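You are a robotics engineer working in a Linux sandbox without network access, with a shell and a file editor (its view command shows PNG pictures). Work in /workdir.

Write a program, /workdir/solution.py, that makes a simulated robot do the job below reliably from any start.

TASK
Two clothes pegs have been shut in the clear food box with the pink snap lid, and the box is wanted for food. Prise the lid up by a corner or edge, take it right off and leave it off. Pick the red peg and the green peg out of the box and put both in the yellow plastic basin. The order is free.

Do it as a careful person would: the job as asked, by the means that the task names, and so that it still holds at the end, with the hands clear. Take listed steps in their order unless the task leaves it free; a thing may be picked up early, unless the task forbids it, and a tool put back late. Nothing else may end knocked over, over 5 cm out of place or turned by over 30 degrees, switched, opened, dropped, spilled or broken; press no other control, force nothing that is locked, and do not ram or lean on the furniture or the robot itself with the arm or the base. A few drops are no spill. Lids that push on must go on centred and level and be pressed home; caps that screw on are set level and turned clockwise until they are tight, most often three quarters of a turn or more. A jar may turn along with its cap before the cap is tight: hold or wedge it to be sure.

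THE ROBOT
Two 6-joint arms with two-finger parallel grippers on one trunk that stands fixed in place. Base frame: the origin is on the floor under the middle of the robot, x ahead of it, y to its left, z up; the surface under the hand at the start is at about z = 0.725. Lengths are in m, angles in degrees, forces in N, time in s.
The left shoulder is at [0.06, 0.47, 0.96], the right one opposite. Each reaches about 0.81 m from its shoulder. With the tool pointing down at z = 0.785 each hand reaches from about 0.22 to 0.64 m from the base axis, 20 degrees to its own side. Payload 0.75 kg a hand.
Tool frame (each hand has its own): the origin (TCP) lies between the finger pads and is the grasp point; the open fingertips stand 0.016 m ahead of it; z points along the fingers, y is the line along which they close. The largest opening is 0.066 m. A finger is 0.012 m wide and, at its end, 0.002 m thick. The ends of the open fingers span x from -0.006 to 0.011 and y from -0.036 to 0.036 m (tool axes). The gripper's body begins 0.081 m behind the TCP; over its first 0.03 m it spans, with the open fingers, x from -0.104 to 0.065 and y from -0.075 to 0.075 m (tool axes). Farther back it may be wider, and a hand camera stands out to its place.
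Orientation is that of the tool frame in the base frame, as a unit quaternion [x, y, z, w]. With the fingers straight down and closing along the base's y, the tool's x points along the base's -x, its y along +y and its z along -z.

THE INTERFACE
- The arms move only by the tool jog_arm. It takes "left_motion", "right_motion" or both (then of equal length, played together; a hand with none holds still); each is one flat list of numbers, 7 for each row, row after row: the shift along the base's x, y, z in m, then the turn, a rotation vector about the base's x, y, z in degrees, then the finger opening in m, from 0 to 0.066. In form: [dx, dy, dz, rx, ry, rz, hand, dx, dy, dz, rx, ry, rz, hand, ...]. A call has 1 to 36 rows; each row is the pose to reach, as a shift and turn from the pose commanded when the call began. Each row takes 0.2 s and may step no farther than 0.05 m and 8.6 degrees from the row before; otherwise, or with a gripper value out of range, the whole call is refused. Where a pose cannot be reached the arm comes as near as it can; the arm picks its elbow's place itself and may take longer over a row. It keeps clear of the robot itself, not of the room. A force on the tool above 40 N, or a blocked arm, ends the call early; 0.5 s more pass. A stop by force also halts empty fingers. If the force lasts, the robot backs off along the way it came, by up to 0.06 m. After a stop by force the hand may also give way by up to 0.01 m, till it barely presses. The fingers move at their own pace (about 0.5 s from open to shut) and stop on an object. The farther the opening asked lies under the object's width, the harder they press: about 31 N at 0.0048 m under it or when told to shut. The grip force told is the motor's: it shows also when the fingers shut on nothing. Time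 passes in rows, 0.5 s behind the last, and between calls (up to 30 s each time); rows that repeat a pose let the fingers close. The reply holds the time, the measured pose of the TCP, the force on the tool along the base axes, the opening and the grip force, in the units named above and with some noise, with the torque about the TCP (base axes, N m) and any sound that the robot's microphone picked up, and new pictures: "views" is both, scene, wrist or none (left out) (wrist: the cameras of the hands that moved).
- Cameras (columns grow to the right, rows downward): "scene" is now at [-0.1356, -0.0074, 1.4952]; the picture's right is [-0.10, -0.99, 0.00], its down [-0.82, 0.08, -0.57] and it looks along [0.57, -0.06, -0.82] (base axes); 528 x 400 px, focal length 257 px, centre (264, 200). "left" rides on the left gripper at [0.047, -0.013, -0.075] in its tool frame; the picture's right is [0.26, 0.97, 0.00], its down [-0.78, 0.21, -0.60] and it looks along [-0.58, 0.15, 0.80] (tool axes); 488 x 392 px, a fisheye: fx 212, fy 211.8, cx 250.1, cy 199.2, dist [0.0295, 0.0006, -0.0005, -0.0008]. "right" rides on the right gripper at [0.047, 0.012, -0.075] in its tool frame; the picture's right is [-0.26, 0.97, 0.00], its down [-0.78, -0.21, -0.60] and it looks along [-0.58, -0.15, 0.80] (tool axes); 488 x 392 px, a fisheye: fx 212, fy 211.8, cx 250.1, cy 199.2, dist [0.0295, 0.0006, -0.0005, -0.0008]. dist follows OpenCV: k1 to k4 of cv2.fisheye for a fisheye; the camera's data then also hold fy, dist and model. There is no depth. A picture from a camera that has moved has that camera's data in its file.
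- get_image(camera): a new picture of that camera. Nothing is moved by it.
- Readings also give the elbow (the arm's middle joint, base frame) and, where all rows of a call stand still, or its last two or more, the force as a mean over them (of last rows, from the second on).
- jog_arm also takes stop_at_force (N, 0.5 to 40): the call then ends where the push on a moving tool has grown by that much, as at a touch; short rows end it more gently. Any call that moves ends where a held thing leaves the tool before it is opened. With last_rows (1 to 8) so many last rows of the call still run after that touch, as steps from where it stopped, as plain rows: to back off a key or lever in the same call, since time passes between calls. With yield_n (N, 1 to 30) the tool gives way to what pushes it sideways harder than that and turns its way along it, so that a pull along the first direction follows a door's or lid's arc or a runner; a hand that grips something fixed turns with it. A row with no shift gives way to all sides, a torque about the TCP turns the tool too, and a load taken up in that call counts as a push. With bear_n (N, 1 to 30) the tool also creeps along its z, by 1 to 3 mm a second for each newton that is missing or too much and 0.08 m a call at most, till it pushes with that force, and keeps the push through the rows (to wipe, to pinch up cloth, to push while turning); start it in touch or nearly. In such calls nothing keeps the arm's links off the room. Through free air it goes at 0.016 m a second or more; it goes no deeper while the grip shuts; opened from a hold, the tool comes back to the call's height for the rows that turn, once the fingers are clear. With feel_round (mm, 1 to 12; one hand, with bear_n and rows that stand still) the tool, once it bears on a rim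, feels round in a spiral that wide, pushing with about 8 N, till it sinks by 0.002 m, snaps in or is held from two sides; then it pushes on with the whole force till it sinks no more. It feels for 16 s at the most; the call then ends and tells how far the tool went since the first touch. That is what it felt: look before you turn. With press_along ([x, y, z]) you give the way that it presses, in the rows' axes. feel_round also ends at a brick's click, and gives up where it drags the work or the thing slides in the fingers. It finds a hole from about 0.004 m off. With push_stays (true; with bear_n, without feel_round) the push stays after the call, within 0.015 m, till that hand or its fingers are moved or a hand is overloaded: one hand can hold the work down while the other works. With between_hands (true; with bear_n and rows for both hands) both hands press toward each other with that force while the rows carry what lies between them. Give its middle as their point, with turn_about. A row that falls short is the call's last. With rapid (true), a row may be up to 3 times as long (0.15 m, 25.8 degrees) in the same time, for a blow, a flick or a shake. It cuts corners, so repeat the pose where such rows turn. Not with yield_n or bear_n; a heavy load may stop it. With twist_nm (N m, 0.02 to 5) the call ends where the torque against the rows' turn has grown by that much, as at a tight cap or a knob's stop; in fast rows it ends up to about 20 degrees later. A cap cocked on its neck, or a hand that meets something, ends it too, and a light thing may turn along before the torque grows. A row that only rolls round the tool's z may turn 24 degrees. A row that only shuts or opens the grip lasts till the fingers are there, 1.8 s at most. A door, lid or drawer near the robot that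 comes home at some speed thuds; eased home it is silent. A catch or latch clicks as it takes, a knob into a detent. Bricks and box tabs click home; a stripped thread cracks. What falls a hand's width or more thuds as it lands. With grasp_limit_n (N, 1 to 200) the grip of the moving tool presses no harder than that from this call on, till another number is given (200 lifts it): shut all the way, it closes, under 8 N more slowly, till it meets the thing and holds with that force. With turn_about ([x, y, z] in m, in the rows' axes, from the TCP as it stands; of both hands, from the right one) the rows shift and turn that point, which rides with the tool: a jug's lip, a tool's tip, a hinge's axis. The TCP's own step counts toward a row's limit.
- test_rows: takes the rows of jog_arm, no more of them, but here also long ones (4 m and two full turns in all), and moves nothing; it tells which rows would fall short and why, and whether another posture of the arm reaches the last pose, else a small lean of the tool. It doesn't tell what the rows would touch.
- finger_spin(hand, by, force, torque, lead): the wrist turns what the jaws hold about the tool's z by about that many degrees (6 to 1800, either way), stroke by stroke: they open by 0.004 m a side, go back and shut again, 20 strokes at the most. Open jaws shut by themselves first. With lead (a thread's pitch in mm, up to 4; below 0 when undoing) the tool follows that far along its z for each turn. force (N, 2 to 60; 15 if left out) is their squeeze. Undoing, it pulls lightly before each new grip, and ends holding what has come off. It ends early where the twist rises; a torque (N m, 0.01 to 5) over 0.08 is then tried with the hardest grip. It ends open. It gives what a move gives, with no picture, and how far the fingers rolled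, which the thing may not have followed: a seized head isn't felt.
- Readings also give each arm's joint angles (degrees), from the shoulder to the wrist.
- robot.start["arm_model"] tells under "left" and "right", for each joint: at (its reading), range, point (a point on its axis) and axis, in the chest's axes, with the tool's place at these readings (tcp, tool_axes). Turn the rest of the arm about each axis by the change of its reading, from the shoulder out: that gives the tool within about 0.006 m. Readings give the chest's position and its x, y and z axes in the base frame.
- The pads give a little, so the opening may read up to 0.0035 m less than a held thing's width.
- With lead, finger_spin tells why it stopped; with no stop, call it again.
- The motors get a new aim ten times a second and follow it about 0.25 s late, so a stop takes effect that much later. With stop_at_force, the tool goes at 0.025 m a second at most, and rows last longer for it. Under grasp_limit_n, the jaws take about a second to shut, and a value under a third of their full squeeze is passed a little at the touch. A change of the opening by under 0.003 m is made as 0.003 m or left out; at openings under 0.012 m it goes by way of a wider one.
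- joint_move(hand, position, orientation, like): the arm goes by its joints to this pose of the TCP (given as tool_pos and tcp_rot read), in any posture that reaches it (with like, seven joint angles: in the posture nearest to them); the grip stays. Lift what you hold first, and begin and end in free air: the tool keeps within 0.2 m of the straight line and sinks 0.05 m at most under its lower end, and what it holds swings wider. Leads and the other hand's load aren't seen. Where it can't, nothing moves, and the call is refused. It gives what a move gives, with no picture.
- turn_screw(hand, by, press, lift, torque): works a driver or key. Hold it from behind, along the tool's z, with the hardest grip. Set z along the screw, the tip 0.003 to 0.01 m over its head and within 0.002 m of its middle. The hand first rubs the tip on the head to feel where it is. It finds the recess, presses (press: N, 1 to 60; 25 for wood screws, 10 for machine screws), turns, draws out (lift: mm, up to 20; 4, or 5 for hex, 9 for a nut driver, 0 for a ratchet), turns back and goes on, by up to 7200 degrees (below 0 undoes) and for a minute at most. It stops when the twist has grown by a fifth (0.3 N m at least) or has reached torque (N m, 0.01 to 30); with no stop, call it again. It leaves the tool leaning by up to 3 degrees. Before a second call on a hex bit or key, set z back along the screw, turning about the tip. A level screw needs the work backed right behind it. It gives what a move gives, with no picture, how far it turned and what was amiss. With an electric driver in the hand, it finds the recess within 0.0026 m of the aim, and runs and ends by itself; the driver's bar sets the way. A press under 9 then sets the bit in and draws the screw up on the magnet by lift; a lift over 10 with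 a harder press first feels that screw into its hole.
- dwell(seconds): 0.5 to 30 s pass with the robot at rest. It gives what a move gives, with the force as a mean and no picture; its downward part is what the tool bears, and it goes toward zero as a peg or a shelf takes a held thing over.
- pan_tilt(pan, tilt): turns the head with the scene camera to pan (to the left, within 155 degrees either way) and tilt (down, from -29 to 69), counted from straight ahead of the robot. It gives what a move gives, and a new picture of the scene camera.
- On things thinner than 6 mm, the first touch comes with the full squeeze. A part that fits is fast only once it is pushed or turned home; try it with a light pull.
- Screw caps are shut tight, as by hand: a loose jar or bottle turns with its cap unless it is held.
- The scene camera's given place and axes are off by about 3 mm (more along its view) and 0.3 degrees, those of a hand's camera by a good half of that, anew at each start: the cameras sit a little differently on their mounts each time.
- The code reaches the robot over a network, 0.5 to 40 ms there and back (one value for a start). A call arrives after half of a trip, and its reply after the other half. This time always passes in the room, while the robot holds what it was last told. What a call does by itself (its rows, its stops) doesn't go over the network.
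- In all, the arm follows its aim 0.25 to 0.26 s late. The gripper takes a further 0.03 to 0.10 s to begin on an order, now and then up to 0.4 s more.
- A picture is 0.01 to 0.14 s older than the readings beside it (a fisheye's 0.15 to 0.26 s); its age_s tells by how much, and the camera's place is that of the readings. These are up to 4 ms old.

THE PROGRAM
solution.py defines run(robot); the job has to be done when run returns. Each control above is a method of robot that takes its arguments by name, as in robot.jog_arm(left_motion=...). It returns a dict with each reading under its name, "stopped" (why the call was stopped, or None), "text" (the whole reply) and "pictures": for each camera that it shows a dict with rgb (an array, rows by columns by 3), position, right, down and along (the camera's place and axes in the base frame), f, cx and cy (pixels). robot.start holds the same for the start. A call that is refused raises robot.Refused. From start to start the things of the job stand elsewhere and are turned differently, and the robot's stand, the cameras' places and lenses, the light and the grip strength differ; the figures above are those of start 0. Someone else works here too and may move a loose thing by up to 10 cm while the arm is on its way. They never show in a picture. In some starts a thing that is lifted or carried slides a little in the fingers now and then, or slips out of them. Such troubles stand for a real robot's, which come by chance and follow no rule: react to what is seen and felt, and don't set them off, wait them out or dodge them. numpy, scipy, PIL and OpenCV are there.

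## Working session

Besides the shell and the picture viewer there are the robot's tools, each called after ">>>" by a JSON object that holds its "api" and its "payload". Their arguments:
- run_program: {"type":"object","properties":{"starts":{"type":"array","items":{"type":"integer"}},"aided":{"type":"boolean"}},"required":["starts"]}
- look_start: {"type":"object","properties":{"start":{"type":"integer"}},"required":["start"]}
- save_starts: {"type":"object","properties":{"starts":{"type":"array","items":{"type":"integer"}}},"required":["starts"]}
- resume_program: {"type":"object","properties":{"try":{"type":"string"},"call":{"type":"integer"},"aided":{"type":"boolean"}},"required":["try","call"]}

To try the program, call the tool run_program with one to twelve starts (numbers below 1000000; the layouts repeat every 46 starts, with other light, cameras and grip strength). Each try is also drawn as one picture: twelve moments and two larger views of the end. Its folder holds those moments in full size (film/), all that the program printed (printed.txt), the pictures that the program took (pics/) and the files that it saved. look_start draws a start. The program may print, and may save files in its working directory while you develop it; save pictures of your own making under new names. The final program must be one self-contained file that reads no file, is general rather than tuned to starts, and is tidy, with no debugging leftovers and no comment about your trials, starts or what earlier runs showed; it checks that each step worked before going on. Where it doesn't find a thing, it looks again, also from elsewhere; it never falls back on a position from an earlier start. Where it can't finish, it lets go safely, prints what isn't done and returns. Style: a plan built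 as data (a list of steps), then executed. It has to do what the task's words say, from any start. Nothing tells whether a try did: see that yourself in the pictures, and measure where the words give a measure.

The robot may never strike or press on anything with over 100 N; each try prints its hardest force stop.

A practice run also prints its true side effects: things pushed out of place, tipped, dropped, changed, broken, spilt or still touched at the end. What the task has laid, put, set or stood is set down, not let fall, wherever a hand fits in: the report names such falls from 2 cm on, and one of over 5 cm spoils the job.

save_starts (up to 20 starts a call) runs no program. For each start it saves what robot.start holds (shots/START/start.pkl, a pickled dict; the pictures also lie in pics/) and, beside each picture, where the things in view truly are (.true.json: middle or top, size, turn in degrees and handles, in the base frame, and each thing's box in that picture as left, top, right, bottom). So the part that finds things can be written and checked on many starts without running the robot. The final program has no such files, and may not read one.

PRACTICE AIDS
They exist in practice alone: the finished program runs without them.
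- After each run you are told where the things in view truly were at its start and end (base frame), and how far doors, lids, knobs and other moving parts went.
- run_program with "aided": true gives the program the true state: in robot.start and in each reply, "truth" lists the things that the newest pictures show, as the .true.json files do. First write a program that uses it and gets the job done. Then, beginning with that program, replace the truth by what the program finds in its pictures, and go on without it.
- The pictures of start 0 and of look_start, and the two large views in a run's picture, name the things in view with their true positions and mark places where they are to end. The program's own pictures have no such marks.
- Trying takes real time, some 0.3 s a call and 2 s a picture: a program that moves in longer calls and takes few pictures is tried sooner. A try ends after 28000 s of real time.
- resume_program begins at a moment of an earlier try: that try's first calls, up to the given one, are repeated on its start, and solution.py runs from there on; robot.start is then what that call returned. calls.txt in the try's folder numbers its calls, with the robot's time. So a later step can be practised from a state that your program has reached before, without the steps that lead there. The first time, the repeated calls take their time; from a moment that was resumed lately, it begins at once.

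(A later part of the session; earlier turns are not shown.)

```bash
cd /workdir && wc -l dev/main.py && sed -n 1,420p dev/main.py
```

```text
1196 dev/main.py
"""Prise the lid off the food box and put the two clothes pegs in the basin.

The head camera tells roughly where things are.  Each contact is then aimed
with the camera of the hand that makes it, by fitting the outline of a model
of the thing, so that the errors of that arm's readings cancel out.
Lengths are in metres, angles in degrees, forces in newtons.
"""

from collections import namedtuple

import cv2
import numpy as np
from scipy.ndimage import distance_transform_edt, map_coordinates
from scipy.optimize import least_squares
from scipy.spatial.transform import Rotation


class Setback(Exception):
    """A step did not work out; it may be tried again."""


class Refusal(Setback):
    """The robot refused a call, so nothing has moved."""


# ------------------------------------------------------------------ geometry

UP = np.array([0.0, 0.0, 1.0])
LEVEL = np.eye(3)
STILL = np.zeros(6)  # a move is a shift followed by a rotation vector


def unit(vector):
    return np.asarray(vector, float) / np.linalg.norm(vector)


def turn(rotvec):
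    return Rotation.from_rotvec(np.radians(rotvec)).as_matrix()


def rotvec_of(rotation):
    return np.degrees(Rotation.from_matrix(rotation).as_rotvec())


def bearing(vector):
    return np.degrees(np.arctan2(vector[1], vector[0]))


def elevation(vector):
    return np.degrees(np.arctan2(vector[2], np.hypot(vector[0], vector[1])))


def apart(a, b):
    """Distance on the table plane."""
    return np.hypot(a[0] - b[0], a[1] - b[1])


def frame(z, near_x):
    z = unit(z)
    x = unit(near_x - z * (near_x @ z))
    return np.c_[x, np.cross(z, x), z]


def aim(heading, pitch, roll=0):
    """Tool orientation with the fingers `pitch` below the horizon; at roll 0 the camera is under them."""
    return turn(heading * UP) @ turn([0, 90 + pitch, 0]) @ turn(roll * UP)


class Pose(namedtuple("Pose", "position rotation")):
    def at(self, points):
        """Points of this frame in the base frame."""
        return self.position + np.asarray(points) @ self.rotation.T

    def local(self, points):
        return (np.asarray(points) - self.position) @ self.rotation

    def carry(self, pose):
        """A pose of this frame in the base frame."""
        return Pose(self.at(pose.position), self.rotation @ pose.rotation)

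    def inverse(self):
        return Pose(self.local(np.zeros(3)), self.rotation.T)

    def moved(self, move):
        return Pose(self.position + move[:3], turn(move[3:]) @ self.rotation)

    def move_to(self, other):
        return np.r_[other.position - self.position, rotvec_of(other.rotation @ self.rotation.T)]

    @property
    def heading(self):
        return bearing(self.rotation[:, 0])

    def levelled(self):
        return Pose(self.position, turn(self.heading * UP))


# -------------------------------------------------------------------- things

TABLE_Z = 0.725
BOX_FLOOR_Z = TABLE_Z + 0.039
LID_Z = TABLE_Z + 0.091
BASIN_DEPTH = 0.047
BASIN_RIM_Z = TABLE_Z + 0.051
PEG_HEIGHT = 0.010


def ring(half_x, half_y, z, power=2):
    """A superellipse: a circle, or with a higher power a rounded rectangle."""
    angles = np.linspace(0, 2 * np.pi, 48, endpoint=False)
    c, s = np.cos(angles), np.sin(angles)
    radius = (np.abs(c) ** power + np.abs(s) ** power) ** (-1 / power)
    return np.c_[half_x * radius * c, half_y * radius * s, np.full(len(c), z)]


def prism(corners, height):
    return np.array([(x, y, z) for x, y in corners for z in (-height / 2, height / 2)])


# A shape is a union of convex bodies.  `tint` picks its pixels from log(R/G) and log(B/G),
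# `contrast` weighs R, G and B so that it stands out, and `headings` are the ways its
# x axis may lie against the long axis of its silhouette.
Shape = namedtuple("Shape", "name bodies tint contrast headings")

LID = Shape(
    "lid",
    [np.vstack([ring(0.0568, 0.0789, -0.0047, 5), ring(0.0573, 0.0794, 0.0034, 5),
                ring(0.0566, 0.0787, 0.0046, 5)])],
    lambda red, blue: (red > 0.1) & (red + blue > 0.25) & (blue > 0.17 * red),
    (1, -2, 1), (-90,))
BASIN = Shape(
    "basin",
    [np.vstack([ring(0.07, 0.07, -0.001), ring(0.07, 0.07, -0.004), ring(0.044, 0.044, -0.05)])],
    lambda red, blue: (blue < -0.55) & (red > 0) & (red < 0.08 - 0.28 * blue),
    (0.5, 0.5, -1), (0,))
PEG_BODIES = [  # the nose points along x
    prism([(0.031, 0.0043), (0.031, -0.0043), (-0.002, -0.0066), (-0.002, 0.0066)], PEG_HEIGHT),
    prism([(-0.031, 0.0112), (-0.031, 0.0078), (-0.002, 0), (0.002, 0), (0, 0.0065)], PEG_HEIGHT),
    prism([(-0.031, -0.0112), (-0.031, -0.0078), (-0.002, 0), (0.002, 0), (0, -0.0065)], PEG_HEIGHT)]
PEGS = {
    "red": Shape("red peg", PEG_BODIES,
                 lambda red, blue: (red > 0.36) & (blue < 0.15 * red) & (blue > -0.45 * red),
                 (1, -1.3, 0.3), (0, 180)),
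    "green": Shape("green peg", PEG_BODIES,
                   lambda red, blue: (red < -0.18) & (blue < 0.4 * red),
                   (-1, 1, 0), (0, 180))}


# -------------------------------------------------------------------- vision

# Corners of one finger in the tool frame, with its pad at y = 0.
FINGER = np.array([
    (0.0085, 0, 0.016), (-0.001, 0, 0.016), (0.0085, 0.002, 0.016), (0.022, 0, -0.04),
    (-0.015, 0, -0.06), (0.028, 0, -0.058), (0.022, 0.018, -0.035), (-0.015, 0.018, -0.035),
    (0.028, 0.03, -0.058), (0.028, 0.03, -0.045)])


def disc(radius):
    return cv2.getStructuringElement(cv2.MORPH_ELLIPSE, (2 * radius + 1, 2 * radius + 1))


def grown(mask, radius=1):
    return cv2.dilate(mask.astype(np.uint8), disc(radius)) > 0


def white_balance(rgb):
    """Channel gains that make the bright surfaces of a picture grey."""
    pixels = rgb.reshape(-1, 3).astype(float) + 1
    bright = pixels[pixels[:, 1] >= np.percentile(pixels[:, 1], 70)]
    return np.median(bright[:, 1:2] / bright, axis=0)


class Picture:
    def __init__(self, data, gains):
        self.origin = np.array(data["position"])
        self.axes = np.c_[data["right"], data["down"], data["along"]]
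        self.focal = np.array([data["f"], data.get("fy", data["f"])])
        self.centre = np.array([data["cx"], data["cy"]]) - 0.5
        self.fisheye = [*data["dist"][::-1], 1] if data.get("model") == "fisheye" else None
        self.rgb = (data["rgb"] * gains).astype(np.float32)
        smooth = cv2.GaussianBlur(self.rgb, (0, 0), 0.8) + 5
        self.red, self.blue = (np.log(smooth[..., k] / smooth[..., 1]) for k in (0, 2))
        self.brightness = smooth.max(axis=2)
        rows, columns = np.indices(self.red.shape)
        self.hidden = np.ones(self.red.shape, bool)
        self.hidden[4:-4, 4:-4] = False
        if self.fisheye:
            self.hidden |= np.hypot(columns - self.centre[0], rows - self.centre[1]) > 238

    def project(self, points):
        local = (np.atleast_2d(points) - self.origin) @ self.axes
        off_axis = np.hypot(local[:, 0], local[:, 1]) + 1e-12
        angle = np.arctan2(off_axis, local[:, 2])
        radius = angle * np.polyval(self.fisheye, angle ** 2) if self.fisheye else np.tan(angle)
        return self.centre + self.focal * local[:, :2] * (radius / off_axis)[:, None]

    def rays(self, pixels):
        flat = (np.atleast_2d(pixels) - self.centre) / self.focal
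        radius = np.hypot(flat[:, 0], flat[:, 1]) + 1e-12
        angle = np.arctan(radius)
        for _ in range(8 if self.fisheye else 0):
            angle = radius / np.polyval(self.fisheye, angle ** 2)
        return np.c_[flat * (np.sin(angle) / radius)[:, None], np.cos(angle)] @ self.axes.T

    def on_level(self, pixels, z):
        """Where the rays of these pixels come down to the height z."""
        rays = self.rays(pixels)
        return self.origin + rays * ((z - self.origin[2]) / np.minimum(rays[:, 2], -0.05))[:, None]

    def silhouette(self, bodies):
        mask = np.zeros(self.red.shape, np.uint8)
        for points in bodies:
            cv2.fillConvexPoly(mask, cv2.convexHull(self.project(points).round().astype(np.int32)), 1)
        return mask

    def hide(self, bodies):
        blend = np.linspace(0, 1, 6)[:, None, None, None]  # a fisheye bends the edges between corners
        dense = [(body[:, None] * blend + body[None] * (1 - blend)).reshape(-1, 3) for body in bodies]
        self.hidden |= grown(self.silhouette(dense), 5)

    def blobs(self, shape, least=6):
        """Connected patches of the shape's colour, as masks, the largest first."""
        mask = (shape.tint(self.red, self.blue) & (self.brightness > 35)).astype(np.uint8)
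        count, labels = cv2.connectedComponents(cv2.morphologyEx(mask, cv2.MORPH_CLOSE, disc(2)))
        sizes = np.bincount(labels[mask > 0], minlength=count)
        return [labels == k for k in np.argsort(-sizes)[:8] if k and sizes[k] >= least]

    def outline(self, shape, blob):
        """Points on the free edge of a blob, to a fraction of a pixel."""
        contours = cv2.findContours(blob.astype(np.uint8), cv2.RETR_EXTERNAL, cv2.CHAIN_APPROX_NONE)[0]
        contour = max(contours, key=len)[:, 0]
        free = ~self.hidden[contour[:, 1], contour[:, 0]]
        if len(shape.bodies) == 1:  # dents in a convex thing's outline belong to what lies before it
            hull = cv2.convexHull(contour)
            free &= [cv2.pointPolygonTest(hull, point, True) < 2.5 for point in contour.astype(float).tolist()]
        tangent = np.roll(contour, -3, axis=0) - np.roll(contour, 3, axis=0)
        normal = tangent[:, ::-1] * [-1, 1] / (np.linalg.norm(tangent, axis=1, keepdims=True) + 1e-9)
        offsets = np.arange(-3.5, 3.6, 0.25)
        probes = contour[:, None] + normal[:, None] * offsets[None, :, None]
        profile = map_coordinates(self.rgb @ np.float32(shape.contrast), [probes[..., 1], probes[..., 0]],
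                                  order=1, mode="nearest")
        inner, outer = profile[:, :10].mean(axis=1), profile[:, -5:].mean(axis=1)
        share = np.clip((profile - outer[:, None]) / np.maximum(inner - outer, 1)[:, None], 0, 1)
        edge = contour + normal * (offsets[0] + 0.25 * (share.sum(axis=1) - 0.5))[:, None]
        return edge[free & (inner - outer > 15)]


def angle_outside(origin, rays, body):
    """How far each ray passes outside a convex body, in radians (negative inside)."""
    corners = body - origin
    corners /= np.linalg.norm(corners, axis=1, keepdims=True)
    view = frame(corners.mean(axis=0), np.array([0.3, 0.5, 0.8]))
    flat = corners @ view
    hull = corners[cv2.convexHull(np.float32(1000 * flat[:, :2] / flat[:, 2:]), returnPoints=False)[:, 0]]
    normals = np.cross(hull, np.roll(hull, -1, axis=0))
    normals /= np.linalg.norm(normals, axis=1, keepdims=True) + 1e-12
    return (rays @ (normals * -np.sign(normals @ view[:, 2])[:, None]).T).max(axis=1)


def fit_outline(picture, shape, edge, guess, spread):
    """The pose near `guess` (by `spread`: millimetres and degrees) whose outline follows `edge`."""
    rays = picture.rays(edge)

    def posed(change):
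        return Pose(guess.position + change[:3] / 1000, turn(change[3:]) @ guess.rotation)

    def misfit(change, tolerance):
        pose = posed(change)
        gaps = np.min([angle_outside(picture.origin, rays, pose.at(body)) for body in shape.bodies], axis=0)
        gaps = (gaps * picture.focal[0] + 0.3) / tolerance
        return np.r_[0.5 * tolerance * np.sign(gaps) * np.sqrt(np.log1p(gaps ** 2)), change / spread]

    change = np.zeros(6)
    for tolerance in (20, 4, 1):
        change = least_squares(misfit, change, args=(tolerance,), max_nfev=20, ftol=1e-4).x
    return posed(change)


def blob_poses(picture, shape, blob, z):
    """Level poses at the height z that lie along a blob."""
    points = picture.on_level(np.argwhere(blob)[:, ::-1], z)
    middle = points.mean(axis=0)
    long_axis = np.linalg.eigh(np.cov((points - middle)[:, :2].T))[1][:, 1]
    heading = bearing(long_axis) % 180
    return [Pose(middle, turn((heading + offset) * UP)) for offset in shape.headings]


def find(picture, shape, guess, spread, within):
    """The pose of the shape if the picture shows it within that distance of the guess, else None."""
    best, best_match = None, 0.6
    shown = ~picture.hidden
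    expected = picture.silhouette([guess.at(body) for body in shape.bodies]) > 0
    blobs = picture.blobs(shape, least=max(6, (expected & shown).sum() // 12))
    for blob in blobs[:4]:
        edge = picture.outline(shape, blob)
        if len(edge) < 20:
            continue
        guesses = [guess] if (blob & expected).any() else []
        guesses += [pose for pose in blob_poses(picture, shape, blob, guess.position[2])
                    if apart(pose.position, guess.position) < within]
        for start in guesses:
            pose = fit_outline(picture, shape, edge, start, np.array(spread, float))
            model = picture.silhouette([pose.at(body) for body in shape.bodies]) > 0
            seen = blob | (model & np.any(blobs, axis=0))
            either = (model | seen) & shown
            match = (either & grown(model) & grown(seen)).sum() / max(either.sum(), 1)
            if match > best_match and np.linalg.norm(pose.position - guess.position) < within:
                best, best_match = pose, match
            if best_match > 0.9:
                return best
    return best


class TableMap:
    """How far each place within the arms' reach is from anything that is not bare table."""

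    CELL = 0.005

    def __init__(self, picture, beside):
        xs, ys = np.arange(0.15, 0.9, self.CELL), np.arange(-0.7, 1.0, self.CELL)
        self.corner = np.array([xs[0], ys[0]])
        self.points = np.stack(np.broadcast_arrays(xs[:, None], ys[None], TABLE_Z), axis=-1)
        pixels = picture.project(self.points.reshape(-1, 3)).T[::-1]
        look = np.stack([map_coordinates(layer, pixels, order=1, cval=9).reshape(len(xs), len(ys))
                         for layer in (picture.red, picture.blue, np.log(picture.brightness))], axis=-1)
        distance = np.linalg.norm(self.points[..., :2] - beside[:2], axis=-1)
        around = (distance > 0.17) & (distance < 0.26) & (self.points[..., 0] > beside[0] - 0.1)
        odd = look - np.median(look[around], axis=0)
        bare = (np.abs(odd[..., :2]) < [0.07, 0.1]).all(axis=-1) & (odd[..., 2] > -0.3) & (odd[..., 2] < 0.5)
        labels = cv2.connectedComponents(cv2.morphologyEx(bare.astype(np.uint8), cv2.MORPH_OPEN, disc(1)))[1]
        table = bare & (np.bincount(labels[around], minlength=labels.max() + 1) > 30)[labels]
        self.room = distance_transform_edt(np.pad(table, 1))[1:-1, 1:-1] * self.CELL

    def room_at(self, points):
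        cells = (np.atleast_2d(points)[:, :2] - self.corner) / self.CELL
        return map_coordinates(self.room, cells.T, order=1)


# ---------------------------------------------------------------------- arms

TIP = np.array([0.003, 0.0, 0.016])  # midway between the fingertips, in the tool frame
WIDEST = 0.066
BEST_LEAN = 12  # keeps the backs of the fingers off the box's far wall
CLEAR_Z = LID_Z + 0.13  # at this height a hand in any orientation clears the things of the job


class Chain:
    """Joint model of one arm: turret, shoulder, elbow and a roll-pitch-roll wrist."""

    JOINTS = [0, 1, 3, 4, 5, 6]
    STIFFNESS = np.array([250, 180, 330, 400, 400, 400])  # N m per radian
    # By friction the first three joints trail their commands: so far turning back, so far turning on.
    PLAY = np.array([[-0.15, -2.25, -0.65], [0.15, -0.2, 0.05]])

    def __init__(self, start, side):
        model = start["arm_model"][side]
        chest = Pose(np.array(start["chest position"]), np.array(start["chest axes"]).T)
        self.zero, self.limits = (np.array(model[key])[self.JOINTS] for key in ("at", "range"))
        self.points = chest.at(np.array(model["point"])[self.JOINTS])
        self.axes = [unit(chest.rotation @ model["axis"][k]) for k in self.JOINTS]
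        self.tool = Pose(chest.at(model["tcp"]), turn(rotvec_of(chest.rotation @ np.array(model["tool_axes"]).T)))
        self.shoulder, elbow, wrist = self.points[[1, 2, 4]]
        self.upper, self.fore = elbow - self.shoulder, wrist - elbow
        self.hand_length = np.linalg.norm(self.tool.position - wrist)

    def displacement(self, angles):
        moved = Pose(np.zeros(3), LEVEL)
        for angle, zero, point, axis in zip(angles, self.zero, self.points, self.axes):
            spin = turn((angle - zero) * axis)
            moved = Pose(moved.at(point - spin @ point), moved.rotation @ spin)
        return moved

    def pose(self, angles):
        return self.displacement(angles).carry(self.tool)

    def arm_angles(self, tool):
        """Angles of the first three joints, which bring the wrist to its place."""
        span = tool.at([0, 0, -self.hand_length]) - self.shoulder
        length, upper, fore = (np.linalg.norm(v) for v in (span, self.upper, self.fore))
        lift, dip = (np.degrees(np.arccos(np.clip((a * a + length * length - b * b) / (2 * a * length), -1, 1)))
                     for a, b in ((upper, fore), (fore, upper)))
        return self.zero[:3] + [(bearing(span) - bearing(self.upper + self.fore)) * self.axes[0][2],
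                                elevation(self.upper) - elevation(span) - lift,
                                lift + dip - elevation(self.upper) + elevation(self.fore)]

    def posture(self, tool, bend):
        """Joint angles with the wrist bent down (1) or up (-1), or None near a limit or a singularity."""
        length = np.linalg.norm(tool.at([0, 0, -self.hand_length]) - self.shoulder)
        if not 0.15 < length < np.linalg.norm(self.upper) + np.linalg.norm(self.fore) - 0.02:
            return None
        arm = self.arm_angles(tool)
        straight, carried = self.pose([*arm, 0, 0, 0]).rotation, self.displacement(arm).rotation
        forearm = frame(straight[:, 2], carried @ self.axes[2])
        wrist = forearm.T @ tool.rotation @ straight.T @ forearm
        angles = np.r_[arm, np.degrees([
            np.arctan2(*bend * wrist[:2, 2] * [1, -1]) * np.sign(carried @ self.axes[3] @ forearm[:, 2]),
            np.arccos(np.clip(wrist[2, 2], -1, 1)) * bend,
            np.arctan2(*bend * wrist[2, :2]) * np.sign(self.axes[5] @ self.tool.rotation[:, 2])])]
        margin = np.minimum(angles - self.limits[:, 0], self.limits[:, 1] - angles)
        return angles if (margin > [5, 4, 5, 8, 5, 15]).all() and abs(angles[4]) > 15 else None

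    def swung(self, tool, change):
        """Where a tool pose goes when the first three joints turn by so much."""
        angles = self.arm_angles(tool)
        return self.displacement(angles + change).carry(self.displacement(angles).inverse().carry(tool))

    def move(self, angles, change):
        return self.pose(angles).move_to(self.pose(angles + change))

    def levers(self, angles):
        """For each joint, the torque that it takes per unit of force and of torque at the tool."""
        return np.array([self.move(angles, nudge) for nudge in 0.01 * np.eye(6)]) * np.repeat([np.degrees(100), 100], 3)


def tool_pose(point, rotation, tip=TIP):
    return Pose(np.asarray(point) - rotation @ tip, rotation)


def hover(tool, height):
    """A tool pose drawn back along the fingers."""
```

```bash
cd /workdir && sed -n 420,830p dev/main.py
```

```text
    """A tool pose drawn back along the fingers."""
    return Pose(tool.at([0, 0, -height]), tool.rotation)


class Arm:
    def __init__(self, job, side):
        self.job, self.side = job, side
        self.chain = Chain(job.robot.start, side)
        self.opening = WIDEST
        self.play = Chain.PLAY.mean(axis=0)
        self.load = None  # the name of what the fingers hold
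        self.held = None  # the pose of a held peg in the tool frame
        self.sag = 0.012  # how much higher the fingertips read than they are
        self.mirror = np.array([1, np.sign(self.chain.shoulder[1]), 1])
        self.rest = self.chain.shoulder + self.mirror * [0.26, 0.1, 0.03]

    def read(self, name):
        return self.job.reply[f"{self.side}_{name}"]

    @property
    def tool(self):
        return Pose(np.array(self.read("tool_pos")), Rotation.from_quat(self.read("tcp_rot")).as_matrix())

    @property
    def tip(self):
        return self.tool.at(TIP)

    @property
    def angles(self):
        return np.array(self.read("joint angles"))[Chain.JOINTS]

    @property
    def efforts(self):
        """The joints' torques beyond those that bear the arm."""
        return -self.chain.levers(self.angles) @ np.r_[self.read("wrist_force"), self.read("torque")]

    def can_reach(self, *tools, bend=1):
        return all(self.chain.posture(tool, bend) is not None for tool in tools)

    def command(self, control, aimed, **arguments):
        """Make a call that aims the first three joints at these angles, and note how far they trail."""
        self.play = Chain.PLAY[1] * [0, 1, 0]  # as it is left if the call ends in a stop
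        self.job.call(control, **arguments)
        self.play = np.clip(aimed - self.chain.arm_angles(self.tool), *Chain.PLAY)

    def motion(self, moves):
        return {f"{self.side}_motion": np.ravel([[*move, self.opening] for move in moves]).tolist()}

    def play_rows(self, moves, aimed):
        self.command("jog_arm", aimed, **self.motion(moves))

    def jog(self, move, pace=0.035, hold=0):
        """Shift and turn the command, after taking up the play of the joints that have to reverse."""
        start, end = self.tool, self.tool.moved(move)
        change = self.chain.arm_angles(end) - self.chain.arm_angles(start)
        play = np.select([change < -0.12, change > 0.12], Chain.PLAY, self.play)
        first, last = (start.move_to(self.chain.swung(tool, play - self.play)) for tool in (start, end))
        count = int(min(32, 1 + max(np.linalg.norm(move[:3]) / pace, np.linalg.norm(move[3:]) / 7)))
        self.play_rows([*np.linspace(first, last, count + 1), *[last] * hold], self.chain.arm_angles(end) + play)

    def reach(self, tool, tries=1, near=0.0015, **style):
        """Command what is missing to the pose, again and again: the soft joints stop short of a command."""
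        for _ in range(tries):
            self.jog(self.tool.move_to(tool), **style)
            if np.linalg.norm(tool.at(TIP) - self.tip) < near:
                break

    def slide(self, shift, **style):
        self.reach(Pose(self.tool.position + shift, self.tool.rotation), **style)

    def sink(self, tool):
        """Lower the hand to a pose, at last in small steps, till it touches down; tells whether it did."""
        self.reach(Pose(tool.position + 0.009 * UP, tool.rotation), pace=0.006)
        lags = [0]
        while self.tool.position[2] > tool.position[2] - 0.03:
            goal = self.tool.position[2] - 0.004
            self.slide(-0.004 * UP)
            lags.append(self.tool.position[2] - goal)
            if sum(lags[-2:]) > 0.005:
                self.slide(sum(lags[-3:]) * UP)  # takes the hand's weight off
                return True
        return False

    def overhead(self, tool, bend):
        """A pose at the clear height over this one, drawn in as far as the arm's length asks."""
        inward = unit((self.chain.shoulder - tool.position) * [1, 1, 0])
        raised = tool.position + max(0, CLEAR_Z - tool.position[2]) * UP
        poses = [Pose(raised + draw * inward, tool.rotation) for draw in np.arange(0, 0.13, 0.02)]
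        return next((pose for pose in poses if self.can_reach(pose, bend=bend)), poses[0])

    def swing(self, tool, bend):
        posture = self.chain.posture(tool, bend)
        if posture is None:
            raise Setback(f"the {self.side} arm does not reach there")
        self.command("joint_move", posture[:3], hand=self.side, position=tool.position.tolist(),
                     orientation=Rotation.from_matrix(tool.rotation).as_quat().tolist(),
                     like=np.insert(posture, 2, 0).tolist())

    def travel(self, tool, bend=1):
        """Go to a pose in free air by way of the clear height, in two legs if there is no direct way."""
        if self.tool.position[2] < CLEAR_Z - 0.03:
            self.reach(self.overhead(self.tool, np.sign(self.angles[4])))
        high = self.overhead(tool, bend)
        try:
            self.swing(high, bend)
        except Refusal:
            halfway = np.r_[(self.tool.position + high.position)[:2] / 2, CLEAR_Z + 0.04]
            self.swing(Pose(halfway, aim(bearing(halfway - self.chain.shoulder), 60)), 1)
            self.swing(high, bend)
        self.reach(tool, tries=2, near=0.008)

    def park(self):
        if apart(self.tool.position, self.rest) > 0.05:
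            self.travel(Pose(self.rest, aim(0, 90)))

    def grip(self, opening):
        self.opening = opening
        self.jog(STILL, hold=2)

    def holds(self, least, most):
        return self.opening == 0 and least < self.read("opening") < most

    def upright(self, point, headings, most_lean):
        """An orientation with the fingers down on a point, at the first heading that the wrist can roll to.

        The hand leans toward the shoulder as far as it takes to keep the elbow bent:
        in a stretched arm the joints' friction reads as a large force.
        """
        across = unit(np.cross(point - self.chain.shoulder, UP))
        for heading in headings:
            for lean in [*range(BEST_LEAN, most_lean + 1, 3), *range(BEST_LEAN - 3, -7, -3)]:
                tool = tool_pose(point, turn(lean * across) @ aim(heading, 90))
                posture = self.chain.posture(tool, 1)
                if (posture is not None and posture[2] > 72 - 0.6 * lean and abs(posture[5] - self.angles[5]) < 170
                        and self.can_reach(hover(tool, -0.02), hover(tool, 0.12))):
                    return tool.rotation
        return None

    def look(self):
        self.jog(STILL)
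        picture = self.job.picture("get_image", self.side, camera=self.side)
        finger = FINGER + [0, self.read("opening") / 2, 0]
        picture.hide([self.tool.at(finger * [1, side, 1]) for side in (-1, 1)])
        if self.load in PEGS:
            picture.hide([self.tool.at(self.held.at(np.vstack(PEG_BODIES)))])
        return picture


# ----------------------------------------------------------------------- job

HEAD_VIEWS = [(8, 52), (-20, 48), (30, 48), (0, 64)]  # pan and tilt
HEAD_SPREAD = (30, 30, 4, 3, 3, 15)  # how far off a guess may be, in millimetres and degrees
LOOSE_SPREAD = (50, 50, 40, 10, 10, 30)
HAND_SPREAD = (30, 30, 30, 6, 6, 10)
CLOSE_SPREAD = (8, 8, 8, 2, 2, 4)
BASIN_SPREAD = (30, 30, 20, 2, 2, 1)
PEG_SPREAD = (30, 30, 30, 1.5, 1.5, 30)


class Job:
    """The robot, its last readings and what is known of the things."""

    def __init__(self, robot):
        self.robot, self.reply = robot, robot.start
        self.gains = {name: white_balance(data["rgb"]) for name, data in robot.start["pictures"].items()}
        self.arms = self.left, self.right = Arm(self, "left"), Arm(self, "right")
        self.box = self.lid = self.basin = self.table = None
        self.lid_state = "shut"  # then "loose", then "lifted"
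        self.prise_count = 0
        self.shifted = np.zeros(2)  # how far the box has been pushed from its place, in its own axes
        self.pegs = {}  # where each was last seen or let go
        self.missed = {colour: [] for colour in PEGS}  # places where it has since been sought in vain

    def send(self, control, **arguments):
        """Make a call and listen for the lid."""
        try:
            reply = getattr(self.robot, control)(**arguments)
        except self.robot.Refused as refusal:
            raise Refusal(f"{control} was refused: {refusal}") from None
        heard = str(reply.get("heard"))
        if self.lid_state == "shut" and "pop" in heard:
            self.lid_state = "loose"
        elif "snap" in heard and (self.lid_state == "loose" or self.left.load == "lid"):
            self.lid_state = "shut"
        return reply

    def call(self, control, **arguments):
        self.reply = self.send(control, **arguments)
        if self.reply["stopped"]:
            raise Setback(self.reply["stopped"])

    def picture(self, control, name, **arguments):
        return Picture(self.send(control, **arguments)["pictures"][name], self.gains[name])

    def head_views(self):
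        for arm in self.arms:
            arm.park()
        for pan, tilt in HEAD_VIEWS:
            yield self.picture("pan_tilt", "scene", pan=pan, tilt=tilt)

    def jog_both(self, aims, changes):
        """Change the aims of the joints of both arms at once."""
        left, right = (arm.motion([arm.chain.move(angles, share * change) for share in (0.35, 0.7, 1, 1, 1)])
                       for arm, angles, change in zip(self.arms, aims, changes))
        self.call("jog_arm", **left, **right)


def survey(job):
    """Find the lid, the basin and the bare table with the head camera."""
    middle = np.array([0.5, 0.0, 0.0])
    on_box = job.lid_state != "lifted"
    height, spread = (LID_Z, HEAD_SPREAD) if on_box else (BASIN_RIM_Z, LOOSE_SPREAD)
    lid = basin = None
    for picture in job.head_views():
        basin = basin or find(picture, BASIN, Pose(middle + BASIN_RIM_Z * UP, LEVEL), HEAD_SPREAD, 0.6)
        lid = lid or find(picture, LID, Pose(middle + height * UP, LEVEL), spread, 0.9)
        if basin and lid:
            job.box = lid.levelled() if on_box else job.box
            job.lid, job.basin, job.table = lid, basin, TableMap(picture, job.box.position)
            return
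    raise Setback("the lid and the basin are not both in sight")


# ------------------------------------------------------------------- the lid
# Places are given in the lid's frame, whose y axis runs along the box toward the left hand.
# They are those of the left hand; the right hand takes their mirror image.

# A way to hold the hand, the point of the fingers that is aimed, and the bend of the wrist.
Touch = namedtuple("Touch", "rotation tip bend", defaults=(TIP, 1))


def backing(slant, pitch):
    """The wide open hand with the edge of its lower pad flat against the end wall."""
    fingers = aim(slant - 90, pitch)[:, 2]
    rotation = frame(fingers, np.cross(fingers, [0, 1, 0]))
    return Touch(rotation, np.array([0.004, -WIDEST / 2 * np.sign(rotation[2, 1]), 0.016]))


def prising(slant, pitch):
    """The hand with the corner of its lower pad on the end wall; the fingers' shells would slide there."""
    fingers = aim(slant - 90, pitch)[:, 2]
    rotation = frame(fingers, np.array([0, 1, -0.1])) @ turn(-3 * UP)
    return Touch(rotation, np.array([-0.001, 0, 0.016]), -1)


BACKINGS = [backing(slant, pitch) for pitch in (36, 32, 28) for slant in (10, 0, 20, 30, 40)]
BACK_PATH = [(-0.02, 0.12, 0.07), (0, 0.10, 0.01), (0, 0.086, -0.027), (0, 0.0735, -0.027)]
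PRISES = [prising(slant, 20) for slant in (30, 22, 38, 46, 14)]
PRISE_PATH = [(-0.01, 0.14, 0.075), (0, 0.11, 0.048), (0.003, 0.094, -0.017), (0.003, 0.0755, -0.017)]
PINCHES = [Touch(aim(-90, 10, roll)) for roll in (90, 270)]
PINCH_PATH = [(0, 0.13, 0.06), (0, 0.10, 0.004), (0, 0.071, 0.004)]
WALLS = (0.052, 0.074)  # how far the long walls and the end walls are from the middle
CLAMP_FORCE = 26
CLAMP_SHARES = np.array([[1, 1, 0.9, 1, 1, 1], [1, 1.2, 0.65, 1, 1, 1]])  # of the joints' loads; friction bears the rest
LAY_PATH = [(0.06, 22), (0.04, 30), (0.022, 38), (0.012, 44)]  # height of the fingertips, pitch


class Route(namedtuple("Route", "arm touch path")):
    """The places that a hand passes on its way to the box."""

    def pose(self, lid, stage):
        mirror = self.arm.mirror
        rotation = lid.rotation @ (self.touch.rotation * np.outer(mirror, mirror))
        return tool_pose(lid.at(mirror * self.path[stage]), rotation, mirror * self.touch.tip)

    def begin(self, lid, opening):
        self.arm.opening = opening
        self.arm.travel(self.pose(lid, 0), self.touch.bend)


def route_to(arm, lid, touches, path):
    """The route with the first of the touches that the arm reaches, or None."""
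    for touch in touches:
        route = Route(arm, touch, path)
        poses = [route.pose(lid, stage) for stage in range(len(path))]
        if arm.can_reach(arm.overhead(poses[0], touch.bend), *poses, bend=touch.bend):
            return route
    return None


def need_route(arm, lid, touches, path):
    route = route_to(arm, lid, touches, path)
    if route is None:
        raise Setback(f"the {arm.side} hand does not reach the box")
    return route


def see_lid(arm, expected, spread, within):
    lid = find(arm.look(), LID, expected, spread, within)
    if lid is None:
        raise Setback(f"the {arm.side} hand does not see the lid where it was")
    return lid


def follow_box(job):
    """Look where the hands have left the box."""
    before = job.box
    survey(job)
    job.shifted += before.local(job.box.position)[:2]


def shift_box(job, axis, distance):
    """Push the box along one of its axes, with the two left fingertips apart so that it goes straight."""
    left, way = job.left, np.sign(distance) * LEVEL[axis]
    wall = -WALLS[axis] * way
    path = [wall - 0.036 * way + 0.05 * UP, wall - 0.026 * way - 0.03 * UP, wall + abs(distance) * way - 0.03 * UP]
    push = need_route(left, job.lid, [Touch(aim(bearing(way), pitch, roll))
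                                      for pitch in (55, 62, 48) for roll in (180, 0)], path)
    push.begin(job.lid, 0.036)
    lid = see_lid(left, job.lid, HAND_SPREAD, 0.05)
    left.reach(push.pose(lid, 1), tries=3, near=0.003, pace=0.015)
    left.reach(push.pose(lid, 2), tries=2, near=0.003, pace=0.005)
    left.slide(-0.015 * lid.rotation @ way)
    left.reach(hover(left.tool, 0.05))
    follow_box(job)


def prise_routes(job, lid):
    """Routes of the prising and the backing hand, for each way round that is in reach and clear of the basin."""
    ways = [(route_to(priser, lid, PRISES, PRISE_PATH), route_to(backer, lid, BACKINGS, BACK_PATH))
            for priser, backer in (job.arms, job.arms[::-1])]
    return [(prise, back) for prise, back in ways if prise and back
            and apart(prise.pose(lid, 2).at([0, 0, -0.1]), job.basin.position) > 0.14]


def bring_in_reach(job):
    """Push the box toward the right hand if that cannot get to it."""
    for _ in range(4):
        distance = next((distance for distance in np.arange(0, 0.2, 0.005)
                         if prise_routes(job, Pose(job.lid.at([0, -distance, 0]), job.lid.rotation))), None)
        if distance is None:
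            break
        if distance == 0:
            return
        shift_box(job, 1, -distance - 0.009)
    raise Setback("the box is out of the right hand's reach")


def squeeze(job):
    """The force between the hands along the box, from the efforts of the turrets, which rub least."""
    levers = [-arm.mirror[1] * arm.chain.levers(arm.angles)[0, :2] for arm in job.arms]
    return np.linalg.solve(levers, [arm.efforts[0] for arm in job.arms]) @ job.box.rotation[:2, 1]


def clamp_box(job):
    """Press the hands toward each other; returns the joints' aims and the changes that end the pressure.

    The turrets make up the force and keep the hands from sliding along the walls.  In the right arm,
    which is the more stretched, every move jolts the force reading, so the left one finishes alone.
    """
    def span():
        return job.box.local(job.left.tip) - job.box.local(job.right.tip)

    first_span, last = span(), 0
    aims = first_aims = np.array([arm.angles + np.r_[arm.play, 0, 0, 0] for arm in job.arms])
    for stage, force in enumerate(CLAMP_FORCE * np.array([0.15, 0.4, 0.7, 1, 1, 1, 1])):
        slip, gap, _ = span() - first_span
        lack = force - squeeze(job)
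        if abs(slip) > 0.018 or gap < -0.016:
            job.jog_both(aims, first_aims - aims)
            raise Setback("the box does not stay between the hands")
        if force == last and lack < 1.5:
            break
        changes = np.zeros((2, 6))
        for arm, shares, change in zip(job.arms, CLAMP_SHARES, changes):
            levers = arm.chain.levers(arm.angles)[:, :3] @ job.box.rotation[:, 1]
            torques = -arm.mirror[1] * levers * shares
            if force > last:
                wanted = np.r_[lack * torques[0], (force - last) * torques[1:]]
                wanted[1:3] += (last * torques - arm.efforts)[1:3] / (stage + 1.5)
                wanted[0] -= 0.35 * slip / levers[0] * Chain.STIFFNESS[0]
            else:
                wanted = 1.5 * lack * torques * (arm is job.left)
            change[:] = np.degrees(wanted / Chain.STIFFNESS)
        job.jog_both(aims, changes)
        aims, last = aims + changes, force
    return aims, first_aims - aims


def prise_lid(job):
    """Clamp the box endwise between the hands and spread the fingers of one under the lid's edge.

    The lower finger holds the wall down while the upper one lifts the lid.
    """
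    if job.lid_state != "shut":
        return
    bring_in_reach(job)
    ways = prise_routes(job, job.lid)
    prise, back = ways[job.prise_count // 2 % len(ways)]
    prise.begin(job.lid, 0.008)
    back.begin(job.lid, WIDEST)

    lid = see_lid(back.arm, job.lid, HAND_SPREAD, 0.05)
    back.arm.reach(back.pose(lid, 1), tries=2, near=0.005)
    lid = see_lid(back.arm, lid, CLOSE_SPREAD, 0.02)
    for stage in (2, 3):
        back.arm.reach(back.pose(lid, stage), tries=2, near=0.003, pace=0.012)

    lid = see_lid(prise.arm, job.lid, HAND_SPREAD, 0.05)
    prise.arm.reach(prise.pose(lid, 1), tries=3, near=0.002, pace=0.012)
    lid = see_lid(prise.arm, lid, HAND_SPREAD, 0.02)
    lid = Pose(lid.at([0, 0, -0.003 * (job.prise_count % 2)]), lid.rotation)
    job.prise_count += 1
    for stage in (2, 3):
        prise.arm.reach(prise.pose(lid, stage), tries=3, near=0.002, pace=0.012)

    release = clamp_box(job)
    for opening in (0.022, 0.032, 0.044):
        if job.lid_state == "shut":
            prise.arm.grip(opening)
    prise.arm.grip(prise.arm.opening + 0.007)  # a lid that has only just let go would snap back
```

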